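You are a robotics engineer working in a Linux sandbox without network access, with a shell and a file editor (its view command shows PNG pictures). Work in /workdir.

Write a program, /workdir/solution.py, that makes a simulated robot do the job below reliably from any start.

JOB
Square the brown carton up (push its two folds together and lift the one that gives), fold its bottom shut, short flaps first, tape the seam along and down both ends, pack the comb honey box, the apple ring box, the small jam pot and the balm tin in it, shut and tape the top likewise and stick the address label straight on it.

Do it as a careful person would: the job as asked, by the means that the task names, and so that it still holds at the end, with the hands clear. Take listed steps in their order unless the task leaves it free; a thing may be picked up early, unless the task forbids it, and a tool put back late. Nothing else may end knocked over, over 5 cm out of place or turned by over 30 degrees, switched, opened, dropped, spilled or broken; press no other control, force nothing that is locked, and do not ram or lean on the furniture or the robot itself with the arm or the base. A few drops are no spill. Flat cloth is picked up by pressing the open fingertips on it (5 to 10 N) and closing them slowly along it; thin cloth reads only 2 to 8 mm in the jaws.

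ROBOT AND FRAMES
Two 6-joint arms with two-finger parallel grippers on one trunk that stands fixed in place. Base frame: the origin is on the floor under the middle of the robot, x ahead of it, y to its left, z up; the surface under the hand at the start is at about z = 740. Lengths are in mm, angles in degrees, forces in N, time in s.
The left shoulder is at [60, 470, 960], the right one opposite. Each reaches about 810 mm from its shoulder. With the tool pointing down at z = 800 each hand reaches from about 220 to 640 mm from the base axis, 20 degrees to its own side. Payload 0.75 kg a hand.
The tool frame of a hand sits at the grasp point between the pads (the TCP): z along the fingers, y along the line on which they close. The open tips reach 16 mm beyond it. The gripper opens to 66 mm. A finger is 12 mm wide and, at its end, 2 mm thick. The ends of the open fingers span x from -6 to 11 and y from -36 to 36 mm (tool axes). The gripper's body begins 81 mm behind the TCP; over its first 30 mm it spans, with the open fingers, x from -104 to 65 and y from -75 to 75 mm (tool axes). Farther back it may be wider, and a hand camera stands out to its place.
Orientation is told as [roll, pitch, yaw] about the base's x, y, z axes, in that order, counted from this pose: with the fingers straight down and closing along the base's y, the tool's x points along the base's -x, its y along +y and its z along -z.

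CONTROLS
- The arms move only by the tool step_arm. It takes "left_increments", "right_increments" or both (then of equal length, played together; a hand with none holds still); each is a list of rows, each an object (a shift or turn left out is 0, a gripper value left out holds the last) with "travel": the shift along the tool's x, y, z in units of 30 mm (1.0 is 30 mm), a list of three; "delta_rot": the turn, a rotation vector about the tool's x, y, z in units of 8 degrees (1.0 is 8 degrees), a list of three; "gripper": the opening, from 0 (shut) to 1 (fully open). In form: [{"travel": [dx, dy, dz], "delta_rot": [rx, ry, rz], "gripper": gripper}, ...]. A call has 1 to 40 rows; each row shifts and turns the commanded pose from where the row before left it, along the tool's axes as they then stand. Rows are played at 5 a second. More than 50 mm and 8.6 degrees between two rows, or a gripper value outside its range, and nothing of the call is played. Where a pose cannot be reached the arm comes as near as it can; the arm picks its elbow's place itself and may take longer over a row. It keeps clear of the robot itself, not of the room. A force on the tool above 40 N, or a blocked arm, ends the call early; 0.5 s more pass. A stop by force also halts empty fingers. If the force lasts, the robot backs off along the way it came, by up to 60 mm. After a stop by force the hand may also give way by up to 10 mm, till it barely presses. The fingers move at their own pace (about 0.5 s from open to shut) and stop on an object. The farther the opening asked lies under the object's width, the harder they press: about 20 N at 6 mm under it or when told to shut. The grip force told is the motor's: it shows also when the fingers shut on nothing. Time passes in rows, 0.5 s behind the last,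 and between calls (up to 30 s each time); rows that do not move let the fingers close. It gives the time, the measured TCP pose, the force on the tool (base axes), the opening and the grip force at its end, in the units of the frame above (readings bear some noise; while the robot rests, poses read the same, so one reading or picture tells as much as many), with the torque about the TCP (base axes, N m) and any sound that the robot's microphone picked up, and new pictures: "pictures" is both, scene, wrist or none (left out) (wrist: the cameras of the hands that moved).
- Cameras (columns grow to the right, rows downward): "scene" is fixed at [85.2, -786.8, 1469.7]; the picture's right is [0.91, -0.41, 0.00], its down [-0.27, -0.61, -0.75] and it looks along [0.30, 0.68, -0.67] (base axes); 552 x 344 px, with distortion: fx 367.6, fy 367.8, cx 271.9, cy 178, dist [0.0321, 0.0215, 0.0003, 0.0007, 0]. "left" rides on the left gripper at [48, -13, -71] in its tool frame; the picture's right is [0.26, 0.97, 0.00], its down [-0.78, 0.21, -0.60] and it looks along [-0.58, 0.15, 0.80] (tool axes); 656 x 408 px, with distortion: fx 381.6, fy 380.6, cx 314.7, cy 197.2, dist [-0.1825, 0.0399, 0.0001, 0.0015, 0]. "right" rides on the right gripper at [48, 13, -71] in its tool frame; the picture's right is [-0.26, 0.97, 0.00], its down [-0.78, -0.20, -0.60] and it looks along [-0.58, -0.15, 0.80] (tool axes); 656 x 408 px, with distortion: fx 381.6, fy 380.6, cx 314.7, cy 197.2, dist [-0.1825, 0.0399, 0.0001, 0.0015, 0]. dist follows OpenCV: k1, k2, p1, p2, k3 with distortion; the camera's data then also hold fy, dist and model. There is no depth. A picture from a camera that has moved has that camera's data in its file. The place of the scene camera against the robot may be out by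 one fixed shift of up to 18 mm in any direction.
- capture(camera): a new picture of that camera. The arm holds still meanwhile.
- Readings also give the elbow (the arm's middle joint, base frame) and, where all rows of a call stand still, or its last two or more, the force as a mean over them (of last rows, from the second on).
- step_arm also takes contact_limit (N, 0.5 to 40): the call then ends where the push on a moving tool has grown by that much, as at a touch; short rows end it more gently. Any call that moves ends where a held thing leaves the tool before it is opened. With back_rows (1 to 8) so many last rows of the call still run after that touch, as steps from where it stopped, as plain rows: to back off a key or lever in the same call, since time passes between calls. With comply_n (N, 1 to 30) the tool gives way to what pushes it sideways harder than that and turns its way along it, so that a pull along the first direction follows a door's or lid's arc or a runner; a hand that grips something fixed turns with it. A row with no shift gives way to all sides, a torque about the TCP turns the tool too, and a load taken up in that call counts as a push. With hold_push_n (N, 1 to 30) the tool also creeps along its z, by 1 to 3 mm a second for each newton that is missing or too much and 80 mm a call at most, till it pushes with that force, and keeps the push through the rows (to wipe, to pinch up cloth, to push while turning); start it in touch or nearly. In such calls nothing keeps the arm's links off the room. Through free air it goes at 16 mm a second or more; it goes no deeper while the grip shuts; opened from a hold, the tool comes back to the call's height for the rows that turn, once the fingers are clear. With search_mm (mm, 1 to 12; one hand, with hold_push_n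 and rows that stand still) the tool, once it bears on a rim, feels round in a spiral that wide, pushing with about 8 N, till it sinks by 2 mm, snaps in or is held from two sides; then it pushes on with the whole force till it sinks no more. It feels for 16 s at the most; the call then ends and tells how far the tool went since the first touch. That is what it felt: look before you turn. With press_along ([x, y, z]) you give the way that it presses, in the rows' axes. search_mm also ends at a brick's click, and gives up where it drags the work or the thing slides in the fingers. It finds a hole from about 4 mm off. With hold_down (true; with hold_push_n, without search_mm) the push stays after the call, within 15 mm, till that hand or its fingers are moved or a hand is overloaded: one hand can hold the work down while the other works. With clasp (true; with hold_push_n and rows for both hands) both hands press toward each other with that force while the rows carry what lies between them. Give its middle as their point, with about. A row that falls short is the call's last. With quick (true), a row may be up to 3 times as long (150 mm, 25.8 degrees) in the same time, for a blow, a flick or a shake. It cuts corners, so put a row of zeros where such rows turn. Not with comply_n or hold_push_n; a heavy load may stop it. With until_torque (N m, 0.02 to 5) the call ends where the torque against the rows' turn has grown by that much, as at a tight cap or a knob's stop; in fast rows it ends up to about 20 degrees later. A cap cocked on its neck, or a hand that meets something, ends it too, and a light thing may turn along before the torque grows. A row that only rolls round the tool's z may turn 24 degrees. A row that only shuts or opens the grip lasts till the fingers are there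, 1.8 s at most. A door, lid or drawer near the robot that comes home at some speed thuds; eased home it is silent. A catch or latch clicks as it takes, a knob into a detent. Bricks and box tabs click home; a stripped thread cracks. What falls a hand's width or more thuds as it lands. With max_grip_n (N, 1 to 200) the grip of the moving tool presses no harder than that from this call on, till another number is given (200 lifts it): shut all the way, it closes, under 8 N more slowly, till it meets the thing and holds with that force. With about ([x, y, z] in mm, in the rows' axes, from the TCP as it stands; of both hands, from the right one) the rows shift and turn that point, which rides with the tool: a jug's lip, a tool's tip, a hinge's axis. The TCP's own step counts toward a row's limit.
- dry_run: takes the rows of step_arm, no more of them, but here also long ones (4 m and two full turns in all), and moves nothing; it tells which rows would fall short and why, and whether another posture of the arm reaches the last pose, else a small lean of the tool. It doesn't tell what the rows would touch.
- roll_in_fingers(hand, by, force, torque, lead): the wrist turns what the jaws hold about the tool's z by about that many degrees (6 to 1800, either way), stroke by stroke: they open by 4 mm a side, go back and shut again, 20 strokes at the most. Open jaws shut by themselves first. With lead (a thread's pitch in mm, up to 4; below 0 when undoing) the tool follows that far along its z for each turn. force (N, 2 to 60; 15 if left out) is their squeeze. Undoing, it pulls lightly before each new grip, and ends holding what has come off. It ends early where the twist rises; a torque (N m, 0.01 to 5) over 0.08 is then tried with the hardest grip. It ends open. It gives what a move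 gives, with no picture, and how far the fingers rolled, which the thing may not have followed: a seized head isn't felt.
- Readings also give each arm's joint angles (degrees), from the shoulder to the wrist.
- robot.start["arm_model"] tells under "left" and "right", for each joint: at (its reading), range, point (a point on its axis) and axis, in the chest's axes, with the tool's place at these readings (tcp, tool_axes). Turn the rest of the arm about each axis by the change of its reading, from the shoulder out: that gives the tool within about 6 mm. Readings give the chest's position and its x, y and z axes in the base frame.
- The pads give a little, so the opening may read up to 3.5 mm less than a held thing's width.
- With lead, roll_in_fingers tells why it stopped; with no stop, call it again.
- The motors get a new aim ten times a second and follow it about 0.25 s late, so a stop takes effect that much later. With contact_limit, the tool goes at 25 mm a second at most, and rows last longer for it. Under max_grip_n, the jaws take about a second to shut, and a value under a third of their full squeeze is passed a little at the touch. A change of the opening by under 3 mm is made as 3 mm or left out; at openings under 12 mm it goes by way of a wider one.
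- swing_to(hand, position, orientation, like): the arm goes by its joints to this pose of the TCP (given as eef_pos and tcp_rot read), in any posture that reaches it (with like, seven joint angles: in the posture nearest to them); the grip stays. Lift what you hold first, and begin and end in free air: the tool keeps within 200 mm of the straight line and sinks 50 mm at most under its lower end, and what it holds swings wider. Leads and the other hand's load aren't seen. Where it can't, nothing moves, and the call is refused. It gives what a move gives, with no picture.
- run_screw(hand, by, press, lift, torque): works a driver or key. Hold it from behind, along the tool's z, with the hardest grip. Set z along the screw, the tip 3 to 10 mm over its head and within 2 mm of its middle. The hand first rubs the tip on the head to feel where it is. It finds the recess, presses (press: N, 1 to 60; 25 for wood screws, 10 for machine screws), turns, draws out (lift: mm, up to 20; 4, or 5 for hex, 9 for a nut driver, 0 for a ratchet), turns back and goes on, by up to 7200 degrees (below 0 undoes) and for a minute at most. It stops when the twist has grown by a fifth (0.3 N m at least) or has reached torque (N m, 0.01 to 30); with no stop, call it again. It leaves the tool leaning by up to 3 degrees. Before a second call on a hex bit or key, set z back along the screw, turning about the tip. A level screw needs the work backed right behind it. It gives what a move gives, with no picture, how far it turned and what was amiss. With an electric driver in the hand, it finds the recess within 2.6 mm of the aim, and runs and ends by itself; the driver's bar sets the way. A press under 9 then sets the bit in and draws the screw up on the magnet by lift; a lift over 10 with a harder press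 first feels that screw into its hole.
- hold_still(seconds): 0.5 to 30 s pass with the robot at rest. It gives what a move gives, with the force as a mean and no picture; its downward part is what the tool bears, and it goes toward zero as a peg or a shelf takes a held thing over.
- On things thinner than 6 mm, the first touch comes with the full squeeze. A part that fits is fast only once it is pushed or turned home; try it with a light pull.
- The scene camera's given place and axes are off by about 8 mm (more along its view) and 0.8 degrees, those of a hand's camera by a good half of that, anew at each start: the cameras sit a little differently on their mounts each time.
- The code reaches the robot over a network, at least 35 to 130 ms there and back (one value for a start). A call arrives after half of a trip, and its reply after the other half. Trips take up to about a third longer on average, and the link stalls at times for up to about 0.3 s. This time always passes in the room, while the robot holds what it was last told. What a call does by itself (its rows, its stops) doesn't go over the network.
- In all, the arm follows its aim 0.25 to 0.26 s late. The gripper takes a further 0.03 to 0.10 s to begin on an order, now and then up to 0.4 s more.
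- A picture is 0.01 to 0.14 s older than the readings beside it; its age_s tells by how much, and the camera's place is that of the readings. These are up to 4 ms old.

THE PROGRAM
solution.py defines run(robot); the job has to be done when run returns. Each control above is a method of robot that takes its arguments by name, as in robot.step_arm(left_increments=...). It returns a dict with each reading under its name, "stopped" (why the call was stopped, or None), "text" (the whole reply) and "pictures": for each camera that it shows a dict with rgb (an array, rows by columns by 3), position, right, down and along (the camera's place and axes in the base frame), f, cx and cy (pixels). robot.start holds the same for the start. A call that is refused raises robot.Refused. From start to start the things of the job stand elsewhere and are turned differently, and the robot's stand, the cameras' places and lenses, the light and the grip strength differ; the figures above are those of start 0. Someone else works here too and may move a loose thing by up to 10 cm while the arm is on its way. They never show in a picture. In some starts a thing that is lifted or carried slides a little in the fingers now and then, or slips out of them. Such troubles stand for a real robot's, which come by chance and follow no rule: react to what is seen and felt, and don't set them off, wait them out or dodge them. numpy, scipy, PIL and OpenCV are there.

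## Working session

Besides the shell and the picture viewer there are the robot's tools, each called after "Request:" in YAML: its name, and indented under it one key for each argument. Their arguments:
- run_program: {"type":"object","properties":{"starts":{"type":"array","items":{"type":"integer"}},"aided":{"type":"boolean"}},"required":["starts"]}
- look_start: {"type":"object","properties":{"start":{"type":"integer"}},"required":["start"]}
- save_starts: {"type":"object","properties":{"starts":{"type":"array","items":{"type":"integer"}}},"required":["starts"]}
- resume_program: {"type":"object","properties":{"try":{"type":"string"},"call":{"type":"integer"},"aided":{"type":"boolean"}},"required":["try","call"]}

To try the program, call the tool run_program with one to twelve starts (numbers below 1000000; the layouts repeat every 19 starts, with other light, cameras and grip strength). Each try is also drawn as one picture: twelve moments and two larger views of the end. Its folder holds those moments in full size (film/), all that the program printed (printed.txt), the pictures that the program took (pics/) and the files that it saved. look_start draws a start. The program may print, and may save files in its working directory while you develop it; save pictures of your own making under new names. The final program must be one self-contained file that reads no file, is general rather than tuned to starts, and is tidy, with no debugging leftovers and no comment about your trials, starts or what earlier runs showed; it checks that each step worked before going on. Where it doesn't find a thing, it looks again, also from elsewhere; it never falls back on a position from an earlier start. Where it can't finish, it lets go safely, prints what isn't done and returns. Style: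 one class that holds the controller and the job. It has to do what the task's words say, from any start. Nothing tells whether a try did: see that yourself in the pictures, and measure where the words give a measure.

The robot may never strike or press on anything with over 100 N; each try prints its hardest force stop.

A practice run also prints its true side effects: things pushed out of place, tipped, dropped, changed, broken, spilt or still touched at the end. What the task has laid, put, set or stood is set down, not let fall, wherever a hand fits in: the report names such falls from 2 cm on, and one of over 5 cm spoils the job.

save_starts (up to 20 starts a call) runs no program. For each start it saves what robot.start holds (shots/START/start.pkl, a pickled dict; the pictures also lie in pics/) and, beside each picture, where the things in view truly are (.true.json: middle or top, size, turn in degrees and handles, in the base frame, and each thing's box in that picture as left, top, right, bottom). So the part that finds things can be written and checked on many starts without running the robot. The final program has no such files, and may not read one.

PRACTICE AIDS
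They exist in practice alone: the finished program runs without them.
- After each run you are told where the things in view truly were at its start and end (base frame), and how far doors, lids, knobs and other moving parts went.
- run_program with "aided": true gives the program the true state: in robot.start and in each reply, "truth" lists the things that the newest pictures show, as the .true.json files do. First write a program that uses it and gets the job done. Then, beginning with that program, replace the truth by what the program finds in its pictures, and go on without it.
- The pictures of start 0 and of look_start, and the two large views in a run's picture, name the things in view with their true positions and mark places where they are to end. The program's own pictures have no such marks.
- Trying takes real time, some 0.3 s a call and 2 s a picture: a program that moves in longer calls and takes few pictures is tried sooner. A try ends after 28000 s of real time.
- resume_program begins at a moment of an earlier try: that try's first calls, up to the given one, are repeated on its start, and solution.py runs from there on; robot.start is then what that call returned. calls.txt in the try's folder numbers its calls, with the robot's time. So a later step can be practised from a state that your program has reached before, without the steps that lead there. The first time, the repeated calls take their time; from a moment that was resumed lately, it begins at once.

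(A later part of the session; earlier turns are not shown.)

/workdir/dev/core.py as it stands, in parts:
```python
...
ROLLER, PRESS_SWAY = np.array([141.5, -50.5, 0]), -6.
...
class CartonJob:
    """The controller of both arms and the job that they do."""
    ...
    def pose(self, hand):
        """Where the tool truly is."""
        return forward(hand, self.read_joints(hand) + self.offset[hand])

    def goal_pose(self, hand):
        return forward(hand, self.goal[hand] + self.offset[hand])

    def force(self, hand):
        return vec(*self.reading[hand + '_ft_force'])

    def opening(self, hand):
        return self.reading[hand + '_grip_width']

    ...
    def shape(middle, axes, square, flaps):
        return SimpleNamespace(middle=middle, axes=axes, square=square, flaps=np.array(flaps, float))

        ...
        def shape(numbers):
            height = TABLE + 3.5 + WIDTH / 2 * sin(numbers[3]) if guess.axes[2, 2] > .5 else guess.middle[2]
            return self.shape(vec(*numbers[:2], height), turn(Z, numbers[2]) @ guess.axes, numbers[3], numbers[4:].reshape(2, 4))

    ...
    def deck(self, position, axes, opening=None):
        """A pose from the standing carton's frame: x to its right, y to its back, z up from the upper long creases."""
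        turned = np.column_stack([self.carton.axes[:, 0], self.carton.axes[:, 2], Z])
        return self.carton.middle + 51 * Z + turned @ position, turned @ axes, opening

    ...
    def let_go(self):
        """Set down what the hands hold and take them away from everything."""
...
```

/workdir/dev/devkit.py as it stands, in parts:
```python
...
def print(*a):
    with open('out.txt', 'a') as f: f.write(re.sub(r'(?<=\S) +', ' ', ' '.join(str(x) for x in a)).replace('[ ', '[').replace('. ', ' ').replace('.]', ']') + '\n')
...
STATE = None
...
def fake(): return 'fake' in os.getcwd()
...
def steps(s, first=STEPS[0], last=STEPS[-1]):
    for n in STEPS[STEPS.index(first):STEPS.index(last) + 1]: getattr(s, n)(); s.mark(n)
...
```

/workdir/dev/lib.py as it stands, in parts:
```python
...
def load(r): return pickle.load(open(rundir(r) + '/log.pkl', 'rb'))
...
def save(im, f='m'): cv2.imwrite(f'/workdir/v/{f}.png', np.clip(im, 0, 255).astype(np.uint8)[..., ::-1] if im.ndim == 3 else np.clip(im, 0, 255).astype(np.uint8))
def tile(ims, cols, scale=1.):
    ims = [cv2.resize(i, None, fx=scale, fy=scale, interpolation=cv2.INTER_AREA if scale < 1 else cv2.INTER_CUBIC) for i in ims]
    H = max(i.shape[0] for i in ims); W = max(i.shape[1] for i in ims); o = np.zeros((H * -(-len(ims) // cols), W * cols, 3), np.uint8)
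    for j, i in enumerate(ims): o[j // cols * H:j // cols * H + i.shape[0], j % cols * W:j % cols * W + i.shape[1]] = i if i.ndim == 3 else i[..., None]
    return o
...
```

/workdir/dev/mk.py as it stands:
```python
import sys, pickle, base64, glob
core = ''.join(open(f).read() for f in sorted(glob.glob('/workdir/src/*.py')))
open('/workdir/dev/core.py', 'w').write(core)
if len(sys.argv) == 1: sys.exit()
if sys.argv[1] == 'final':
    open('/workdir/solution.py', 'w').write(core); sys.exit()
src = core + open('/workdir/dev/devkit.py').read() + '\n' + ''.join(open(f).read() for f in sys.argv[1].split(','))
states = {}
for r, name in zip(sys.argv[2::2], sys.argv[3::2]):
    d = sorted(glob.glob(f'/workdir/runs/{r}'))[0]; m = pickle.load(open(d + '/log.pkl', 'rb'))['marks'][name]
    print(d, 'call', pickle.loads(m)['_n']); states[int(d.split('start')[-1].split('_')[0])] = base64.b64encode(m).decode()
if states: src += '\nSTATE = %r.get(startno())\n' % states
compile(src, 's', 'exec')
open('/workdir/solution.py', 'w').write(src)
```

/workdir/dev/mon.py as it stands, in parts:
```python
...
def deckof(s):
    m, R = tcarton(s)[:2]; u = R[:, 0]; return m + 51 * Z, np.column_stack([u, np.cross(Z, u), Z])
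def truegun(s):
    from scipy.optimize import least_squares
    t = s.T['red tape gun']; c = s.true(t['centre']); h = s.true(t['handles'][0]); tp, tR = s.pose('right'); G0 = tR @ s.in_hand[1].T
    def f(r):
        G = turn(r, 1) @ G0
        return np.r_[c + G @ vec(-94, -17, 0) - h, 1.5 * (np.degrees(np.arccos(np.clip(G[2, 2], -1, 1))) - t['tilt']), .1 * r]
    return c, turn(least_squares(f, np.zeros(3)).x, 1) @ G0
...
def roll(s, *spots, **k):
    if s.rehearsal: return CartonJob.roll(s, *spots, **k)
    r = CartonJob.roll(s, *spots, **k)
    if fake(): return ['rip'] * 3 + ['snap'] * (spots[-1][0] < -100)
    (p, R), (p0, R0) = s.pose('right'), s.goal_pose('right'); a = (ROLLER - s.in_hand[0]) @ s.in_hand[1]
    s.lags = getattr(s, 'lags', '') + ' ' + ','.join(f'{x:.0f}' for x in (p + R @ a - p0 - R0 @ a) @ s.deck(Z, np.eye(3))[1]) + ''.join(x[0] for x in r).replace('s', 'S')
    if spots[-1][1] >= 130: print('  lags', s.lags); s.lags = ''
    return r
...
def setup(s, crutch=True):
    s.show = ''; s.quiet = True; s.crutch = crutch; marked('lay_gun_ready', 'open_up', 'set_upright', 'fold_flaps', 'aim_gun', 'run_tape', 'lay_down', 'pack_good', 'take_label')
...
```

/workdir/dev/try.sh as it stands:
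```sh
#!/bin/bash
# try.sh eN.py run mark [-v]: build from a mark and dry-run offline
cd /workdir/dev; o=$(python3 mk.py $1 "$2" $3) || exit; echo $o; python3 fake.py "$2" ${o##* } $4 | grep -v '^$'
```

View /workdir/runs/078_start139/film.png

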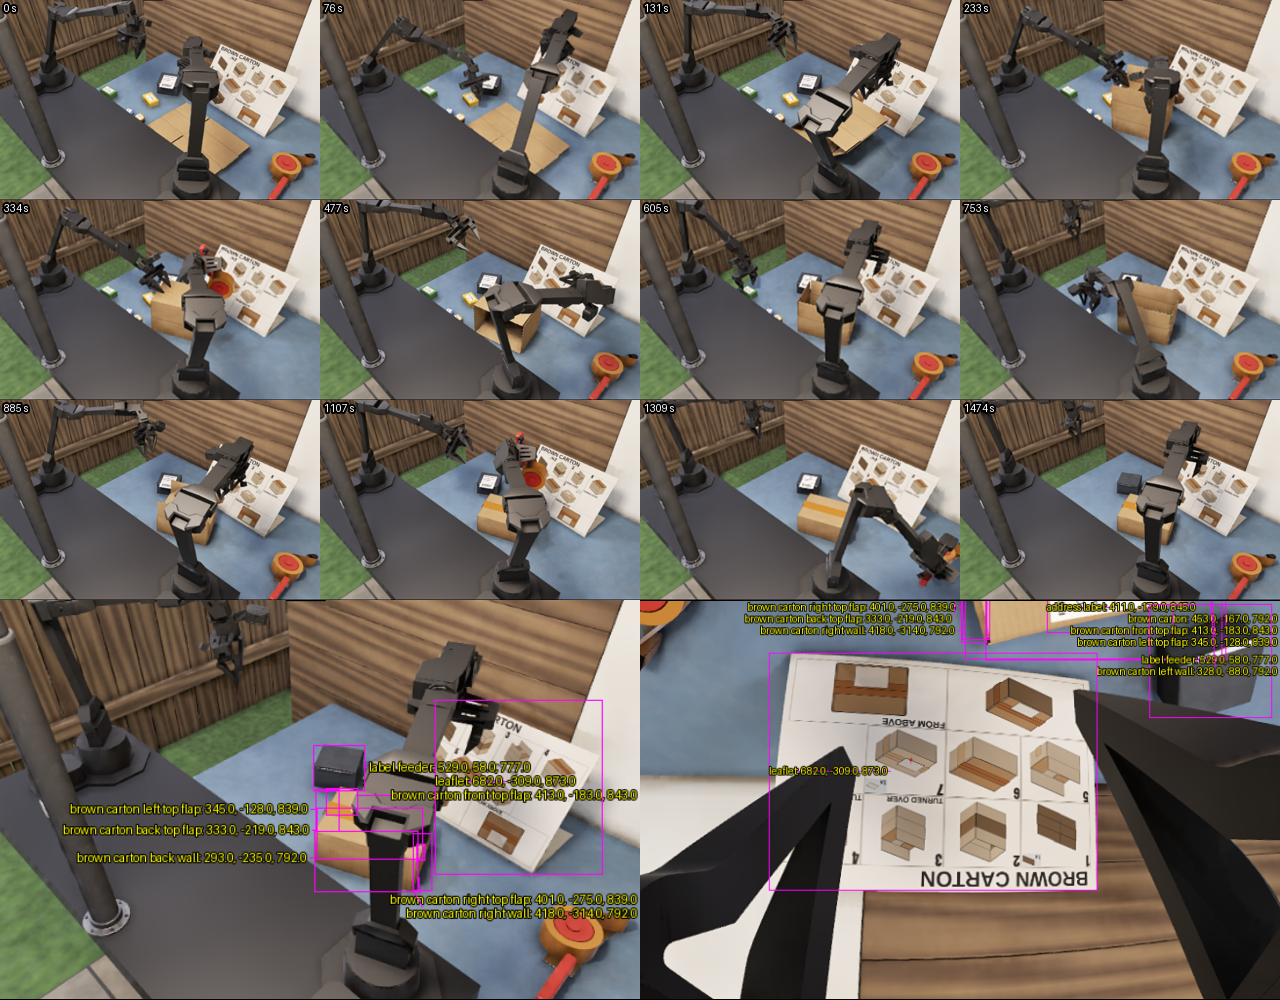

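```bash
cd /workdir/runs; for k in 133 134 135 136 137 138 139 140 141 142 143 144; do echo $k $(ls 078_start$k/pics | wc -l) $(du -sm 078_start$k | cut -f1); done; ls 078_start139/pics | grep png | tr '\n' ' ' | cut -c1-3000; df -h /workdir | tail -1; cat ../dev/lib.py
```

```text
133 250 47
134 238 44
135 236 48
136 240 46
137 260 49
138 238 48
139 276 54
140 254 49
141 310 62
142 218 44
143 258 50
144 232 43
000_left.png 000_right.png 000_scene.png 003_left.png 003_right.png 004_left.png 004_right.png 004_scene.png 005_left.png 005_right.png 007_left.png 007_right.png 008_left.png 008_right.png 010_left.png 010_right.png 012_left.png 012_right.png 013_left.png 013_right.png 013_scene.png 014_left.png 014_right.png 016_left.png 016_right.png 017_left.png 017_right.png 018_left.png 018_right.png 023_left.png 023_right.png 023_scene.png 049_left.png 051_right.png 052_scene.png 068_left.png 069_right.png 069_scene.png 071_left.png 072_right.png 072_scene.png 076_left.png 077_right.png 079_scene.png 086_left.png 088_right.png 089_scene.png 115_left.png 117_right.png 118_scene.png 119_right.png 121_right.png 131_left.png 132_scene.png 162_left.png 163_right.png 164_scene.png 165_left.png 166_right.png 169_left.png 171_right.png 172_scene.png 187_left.png 188_right.png 189_scene.png 197_left.png 199_right.png 199_scene.png 202_left.png 203_right.png 204_scene.png 207_right.png 212_right.png 223_right.png 225_right.png 239_left.png 245_left.png 257_right.png 262_right.png 277_right.png 279_right.png 281_right.png 285_right.png 297_right.png 302_right.png 308_right.png 314_right.png 324_right.png 329_right.png 339_right.png 341_right.png 346_right.png 359_left.png 360_right.png 361_scene.png 367_left.png 368_right.png 369_scene.png 390_left.png 391_right.png 392_scene.png 393_right.png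 395_right.png 403_left.png 404_scene.png 433_left.png 434_right.png 435_scene.png 436_left.png 437_right.png 438_right.png 440_right.png 448_left.png 449_scene.png 478_left.png 479_right.png 480_scene.png 481_left.png 482_right.png 483_right.png 485_right.png 492_left.png 493_scene.png 523_left.png 524_right.png 525_scene.png 526_left.png 527_right.png 529_right.png 531_right.png 533_right.png 542_right.png 544_left.png 547_left.png 547_scene.png 562_left.png 563_right.png 564_scene.png 
/dev/vda        252G  8.0G   74G  10% /
from core import *
import pickle, glob, sys, time
np.set_printoptions(precision=1, suppress=True, linewidth=220)
def rundir(r): return sorted(glob.glob(f'/workdir/runs/{r}'))[-1]
def load(r): return pickle.load(open(rundir(r) + '/log.pkl', 'rb'))
def RPY(*a): return Rotation.from_euler('xyz', a, degrees=True).as_matrix() @ TOOL_DOWN
def offline(r, mark=None, calibrated=True, ns=None):
    D = load(r); s = CartonJob.__new__(CartonJob); s.mount = D['mount']; s.balance = D.get('balance') or {h: np.ones(3) for h in HANDS + ('scene',)}
    if mark: s.__dict__.update(pickle.loads(D['marks'][mark]))
    s.offset = D['offset'] if calibrated else {h: np.zeros(6) for h in HANDS}
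    s.mount_error = D['mount_error'] if calibrated else {h: np.zeros(6) for h in HANDS + ('scene',)}
    shots = []
    for x in D['shots']:
        if ns is not None and x['n'] not in ns: continue
        if 'args' not in x:
            x['args'] = (x['name'], dict(rgb=x['rgb'], f=x['focal'][0], fy=x['focal'][1], cx=x['middle'][0], cy=x['middle'][1], dist=x['dist'], position=x['given'][0], right=x['given'][1][:, 0], down=x['given'][1][:, 1], along=x['given'][1][:, 2]), x['joints'], x['openings'])
        if x['args'][1]['rgb'] is None: x['args'][1]['rgb'] = cv2.imread(f"{rundir(r)}/c{x['n']:03d}_{x['args'][0]}.png")[..., ::-1]
        sh = s.develop(*x['args']); sh.n = x['n']; sh.T = x['T']; shots.append(sh)
    return s, shots, D
def save(im, f='m'): cv2.imwrite(f'/workdir/v/{f}.png', np.clip(im, 0, 255).astype(np.uint8)[..., ::-1] if im.ndim == 3 else np.clip(im, 0, 255).astype(np.uint8))
def tile(ims, cols, scale=1.):
    ims = [cv2.resize(i, None, fx=scale, fy=scale, interpolation=cv2.INTER_AREA if scale < 1 else cv2.INTER_CUBIC) for i in ims]
    H = max(i.shape[0] for i in ims); W = max(i.shape[1] for i in ims); o = np.zeros((H * -(-len(ims) // cols), W * cols, 3), np.uint8)
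    for j, i in enumerate(ims): o[j // cols * H:j // cols * H + i.shape[0], j % cols * W:j % cols * W + i.shape[1]] = i if i.ndim == 3 else i[..., None]
    return o
def rq(rep, h):
    r = vec(*rep[h + '_joint angles'])[[0, 1, 3, 4, 5, 6]]; return inverse(h, vec(*rep[h + '_eef_pos']), RPY(*rep[h + '_tcp_rot']), r)
def draw(s, sh, solids, col=(255, 0, 255)):
    im = sh.raw.copy()
    if hasattr(sh, 'seen'): im[~sh.seen] //= 2
    for so in solids:
        cs, _ = cv2.findContours(s.outline(sh, [so]), cv2.RETR_EXTERNAL, cv2.CHAIN_APPROX_SIMPLE); cv2.drawContours(im, cs, -1, col, 1)
    cv2.putText(im, f'{sh.n} {sh.name}', (5, 20), 0, .7, (255, 255, 0), 2); return im
```

```bash
cd /workdir/dev; cat > t91.py <<'E'
# wall views of unaided runs: python3 t91.py glob [all]
from lib import *
import os, json
ims = []
for d in sorted(glob.glob('/workdir/runs/' + sys.argv[1])):
    P = sorted((int(f[:-4].split('_')[0]), f[:-4].split('_')[1]) for f in os.listdir(d + '/pics') if f.endswith('png')); V = []
    for (n, a), (m, b) in zip(P, P[1:]):
        if a == 'left' and b == 'right' and m == n + 1:
            J = [json.load(open(f'{d}/pics/{k:03d}_{c}.json')) for k, c in ((n, a), (m, b))]
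            if all(abs(j['along'][2] + .42) < .13 for j in J) and J[0]['along'][1] < -.7 and J[1]['along'][1] > .7: V.append((n, J[0]['position'][2] > 985))
    print(d[-8:], V)
    if len(sys.argv) < 3: V = [[v for v in V if v[1] == b][-1] for b in (True, False) if any(v[1] == b for v in V)]
    for n, _ in V:
        for k, c in ((n, 'left'), (n + 1, 'right')):
            im = cv2.imread(f'{d}/pics/{k:03d}_{c}.png')[..., ::-1]; j = json.load(open(f'{d}/pics/{k:03d}_{c}.json'))
            up = np.degrees(np.arctan2(-j['right'][2], j['down'][2])); M = cv2.getRotationMatrix2D((315, 170), 180 + up if 0 else np.degrees(np.arctan2(j['right'][2], -j['down'][2])), 1); M[:, 2] += (160 - 315, 120 - 170)
            im = cv2.warpAffine(np.ascontiguousarray(im), M, (320, 240)); cv2.putText(im, f'{d[-3:]} {k} {c[0]}', (5, 18), 0, .6, (255, 255, 0), 2); ims.append(im)
save(tile(ims, 4))
E
cat ../runs/078_start139/pics/526_left.json; rm -f ../v/m.png; python3 t91.py "078_start139" all
```

```text
{"position": [221.2, 170.8, 942.4], "right": [0.44, 0.5108, -0.7385], "down": [0.8231, 0.0994, 0.5592], "along": [0.3591, -0.854, -0.3767], "f": 381.6, "cx": 314.7, "cy": 197.2, "fy": 380.6, "dist": [-0.1825, 0.0399, 0.0001, 0.0015, 0], "model": "radial", "age_s": 0.041}start139 [(165, True), (436, False), (481, False), (526, False)]
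```

View /workdir/v/m.png

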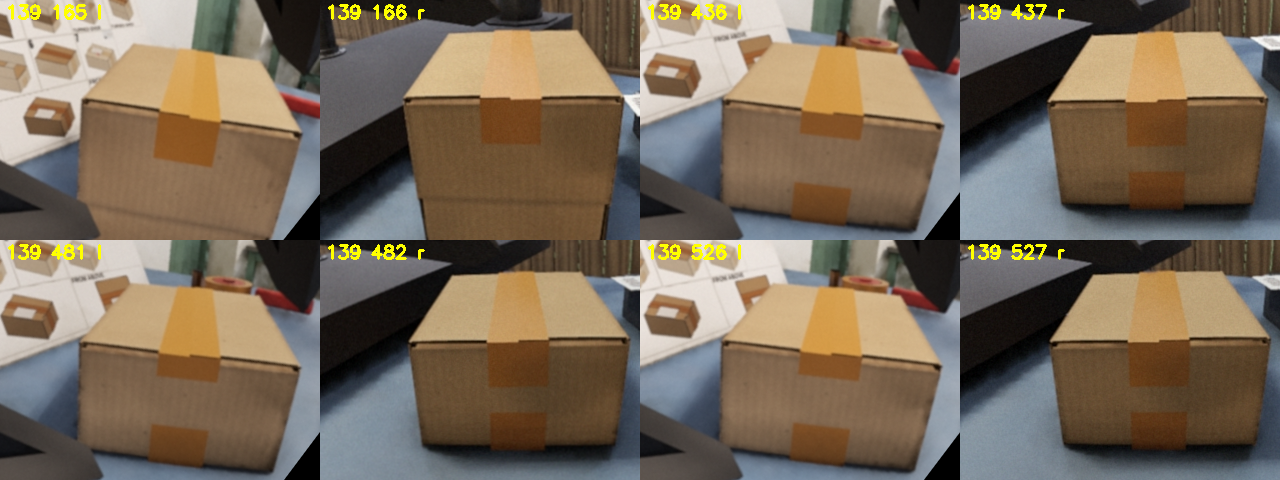

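```bash
cd /workdir/dev; rm -f ../v/m.png; python3 t91.py "078_start1*"; python3 - <<'E'
import cv2
im = cv2.imread('/workdir/v/m.png'); print(im.shape); h = im.shape[0] // 2
import numpy as np
cv2.imwrite('/workdir/v/m.png', cv2.resize(np.hstack([im[:h], im[h:]]), None, fx=.7, fy=.7, interpolation=cv2.INTER_AREA))
E
```

```text
start133 [(164, True), (423, False), (471, False)]
start134 [(193, True), (438, False)]
start135 [(194, True), (455, False)]
start136 [(173, True), (435, False), (485, False)]
start137 [(202, True), (501, False)]
start138 [(169, True), (456, False)]
start139 [(165, True), (436, False), (481, False), (526, False)]
start140 [(225, True), (481, False)]
start141 [(196, True), (244, True), (292, True), (569, False), (617, False)]
start142 [(167, True), (412, False)]
start143 [(199, True), (448, False), (507, False)]
start144 [(193, True), (432, False)]
(2880, 1280, 3)
```

View /workdir/v/m.png

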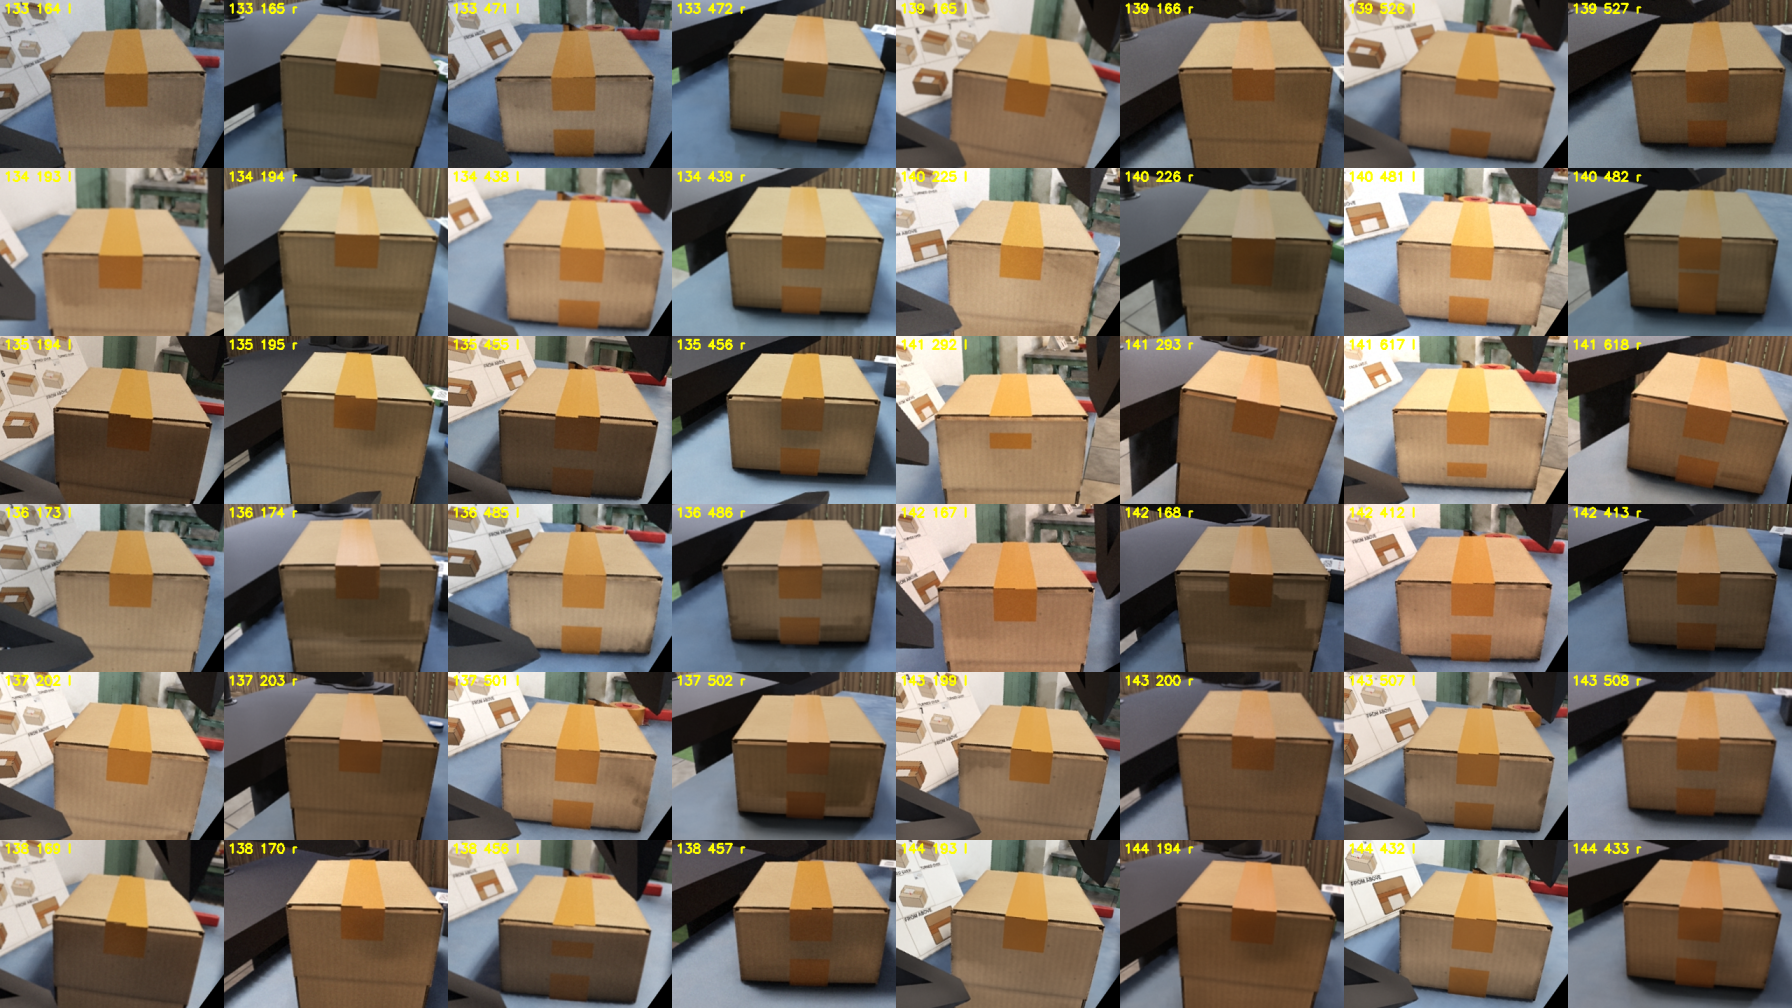

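```bash
cd /workdir/dev; cat e48.py; cat > e50.py <<'E'
def R(s, *spots, **k):
    for spot in spots:
        r = CartonJob.roll(s, spot, speed=30, spin=15, **k)
        if fake(): continue
        c, G = truegun(s); o, D = deckof(s); (p, Rr), (p0, R0) = s.pose('right'), s.goal_pose('right'); a = (ROLLER - s.in_hand[0]) @ s.in_hand[1]; g = (G.T @ D)[0]
        hl = (Rr @ s.in_hand[1].T).T @ D
        print('   ', spot, '->', ((c + G @ ROLLER - o) @ D).round().astype(int), f'l{np.degrees(np.arctan2(g[0], -g[2])):.0f} h{np.degrees(np.arctan2(hl[0, 0], -hl[0, 2])):.0f} g{s.opening("right")}', ((p + Rr @ a - p0 - R0 @ a) @ D).round().astype(int), 'F', (s.force('right') @ D).round().astype(int), 'c', ((o - s.deck(0 * Z, Z)[0]) @ D).round().astype(int), ''.join(x[0] for x in r).replace('s', 'S'))
def tests(s):
    off = lambda: CartonJob.roll(s, (-128, -8, 34), (-146, -2, 34), speed=60)
    off(); print('  T1'); R(s, *[(a, -4, 38) for a in (-125, -118, -111, -104)], *[(-108, u, 40) for u in (-12, -20, -28, -36, -44)])
    off(); print('  T2'); R(s, (-120, -4, 22), (-113, -4, 22), (-113, -20, 22), (-113, -36, 22), (-106, -36, 22), (-106, -38, 26), (-106, -40, 30), (-106, -42, 34), (-106, -44, 38))
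    off(); print('  T3'); R(s, (-113, -4, 22), (-113, -36, 22), (-113, -29, 26), (-113, -22, 31), (-114, -15, 36), (-114, -9, 40), (-114, -20, 40), (-114, -30, 40), (-114, -40, 40))
base_roll = Dev.roll
def roll2(s, *spots, **k):
    if not s.rehearsal and spots[0] == (-128, -8, 34) and s.carton.middle[2] < 830 and not getattr(s, 'tested', 0):
        s.tested = 1; print('  lags', s.lags); s.lags = ''; tests(s)
    return base_roll(s, *spots, **k)
Dev.roll = roll2
def exp(s):
    setup(s, False); steps(s); s.let_go()
E
python3 - <<'E'
import pickle
D = pickle.load(open('/workdir/runs/073_start114/log.pkl', 'rb')); print(list(D['marks']))
E
cat > e50t.py <<'E'
def exp(s):
    setup(s, False); steps(s, 'shut_and_tape_top', 'shut_and_tape_top')
E
./try.sh mon.py,e50.py,e50t.py 073_start114 pack_goods 2>&1 | tail -20
```

```text
def roller(s, along, up, lean, across=0, yaw=0, heel=0):
    axes, grip = turn(Z, yaw) @ turn(X, -heel) @ turn(Y, -lean) @ frame(-Y, x=-Z), s.in_hand or GUN_GRIP
    return s.deck(vec(along, across, up) + axes @ (grip[0] - ROLLER), axes @ grip[1], 0)
Dev.roller = roller
def troller(s):
    T = s.T; a, b = T['left wall'], T['right wall']; u = unit(s.true(b['centre']) - s.true(a['centre'])); org = (s.true(a['centre']) + s.true(b['centre'])) / 2 + 51 * Z; Dk = np.column_stack([u, np.cross(Z, u), Z])
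    c, G = truegun(s); x = G[:, 0] @ Dk; rel = turn_vector((s.pose('right')[1] @ s.in_hand[1].T).T @ G)
    return (c + G @ ROLLER - org) @ Dk, np.degrees(np.arctan2(x[0], -x[2])), rel
def R(s, *spots, **k):
    try: r = CartonJob.roll(s, *spots, **{'speed': 30, 'spin': 15, **k})
    except RuntimeError: print('  ', spots[-1], 'far'); return []
    if fake(): print('  ', spots[-1], round(s.leeway(right=s.roller(*spots[-1]), touch=['carton']))); return []
    if s.T['red tape gun']['_n'] != s.robot.n: s.look('scene')
    p, lean, rel = troller(s); (tp, tR), (o, D) = s.pose('right'), s.deck(0 * Z, np.eye(3))[:2]
    rig = (tp + tR @ ((ROLLER - s.in_hand[0]) @ s.in_hand[1]) - o) @ D
    print('  ', spots[-1], 'true', p.round(), f"l{lean:.0f} g{s.opening('right')}", 'rel', rel[1:].round(), 'lag', (rig - (spots[-1][0], (*spots[-1], 0)[3], spots[-1][1])).round(), ''.join(x[0] for x in r).replace('s', 'S')); return r
def toend(s):
    s.perform(s.hold_seam, LEFT_SKEWS); print('start', s.perform(s.start_tape, (12, 16, 8, 4)))
    hold = s.best_style(s.end_tape, s.holds(), (54, 51, 48, 45))[1][0]
    s.travel('left', hold[0] + 35 * Z, *hold[1:]); s.shift('left', -66 * Z, speed=40); return hold
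def away(s, hold):
    s.roll((60, 130, 22)); s.shift('left', 80 * Z - 25 * hold[1][:, 2], speed=50); s.put_gun_down(); s.bare_stretches()

def dab(s, t, lean, th=50, deep=0):
    n, e = vec(-sin(th), cos(th)), vec(-cos(th), -sin(th)); a, b = [tuple((vec(-122, 0) + k * n + t * e).round()) for k in (26, -deep)]
    s.roll((*a, lean), speed=40); R(s, (*b, lean)); s.roll((*a, lean), speed=40)
def exp(s):
    setup(s, False)
    for ts, dl, lean, top in (((-4, -1, 2, 5), 50, 40, -2), ((6, 3, 0, -3), 44, 36, 2)):
        if dl != 50: s.insist(s.aim_gun)
        hold = toend(s)
        R(s, (-60, 2, 18, PRESS_SWAY), (-126, 4, 29, PRESS_SWAY), speed=40); s.roll((-130, 24, 38), speed=40); print('dabs')
        for t in ts: dab(s, t, dl)
        print('wall'); s.roll((-146, 10, lean), speed=40); R(s, (-144, top - 6, lean))
        for a, u in ((-128, top - 4), (-116, top), (-116, top - 12), (-116, top - 24), (-116, top - 34), (-116, top - 44)): R(s, (a, u, lean))
        s.roll((-130, -15, lean), (-148, -5, 39), (-142, 30, 32), (-110, 110, 15), speed=60); away(s, hold)
    s.let_go()
['lay_gun_ready', 'open_up', 'set_upright', 'set_upright2', 'square_carton', 'set_upright3', 'fold_flaps', 'aim_gun', 'run_tape', 'shut_and_tape_bottom', 'lay_down', 'lay_down2', 'set_upright4', 'turn_carton_over', 'pack_good', 'pack_good2', 'pack_good3', 'pack_good4', 'pack_goods', 'set_upright5', 'fold_flaps2', 'aim_gun2', 'run_tape2', 'shut_and_tape_top', 'put_gun_back', 'take_label', 'label_carton']
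/workdir/runs/073_start114 call 302
== set_upright #302 815s cpu1
  crease_short_flaps room 5 [-17, 0]
  shut_flaps room 6 [-27, 0]
== fold_flaps #332 894s cpu3
== aim_gun #344 921s cpu4
  lags 
  T1
  T2
  T3
== run_tape #404 1045s cpu8
  tape 100 100 100 100 100 100 100 100 100 100 100 100 100 100 100 100
== shut_and_tape_top #409 1060s cpu9
```

```bash
cd /workdir/dev; python3 - <<'E'
s = open('e50.py').read()
s = s.replace("        r = CartonJob.roll(s, spot, speed=30, spin=15, **k)\n", "        try: r = CartonJob.roll(s, spot, speed=30, spin=15, **k)\n        except RuntimeError: print('   ', spot, 'far'); continue\n")
open('e50.py', 'w').write(s)
E
python3 mk.py mon.py,e50.py; grep -c "^STATE" ../solution.py
```

```text
1
```

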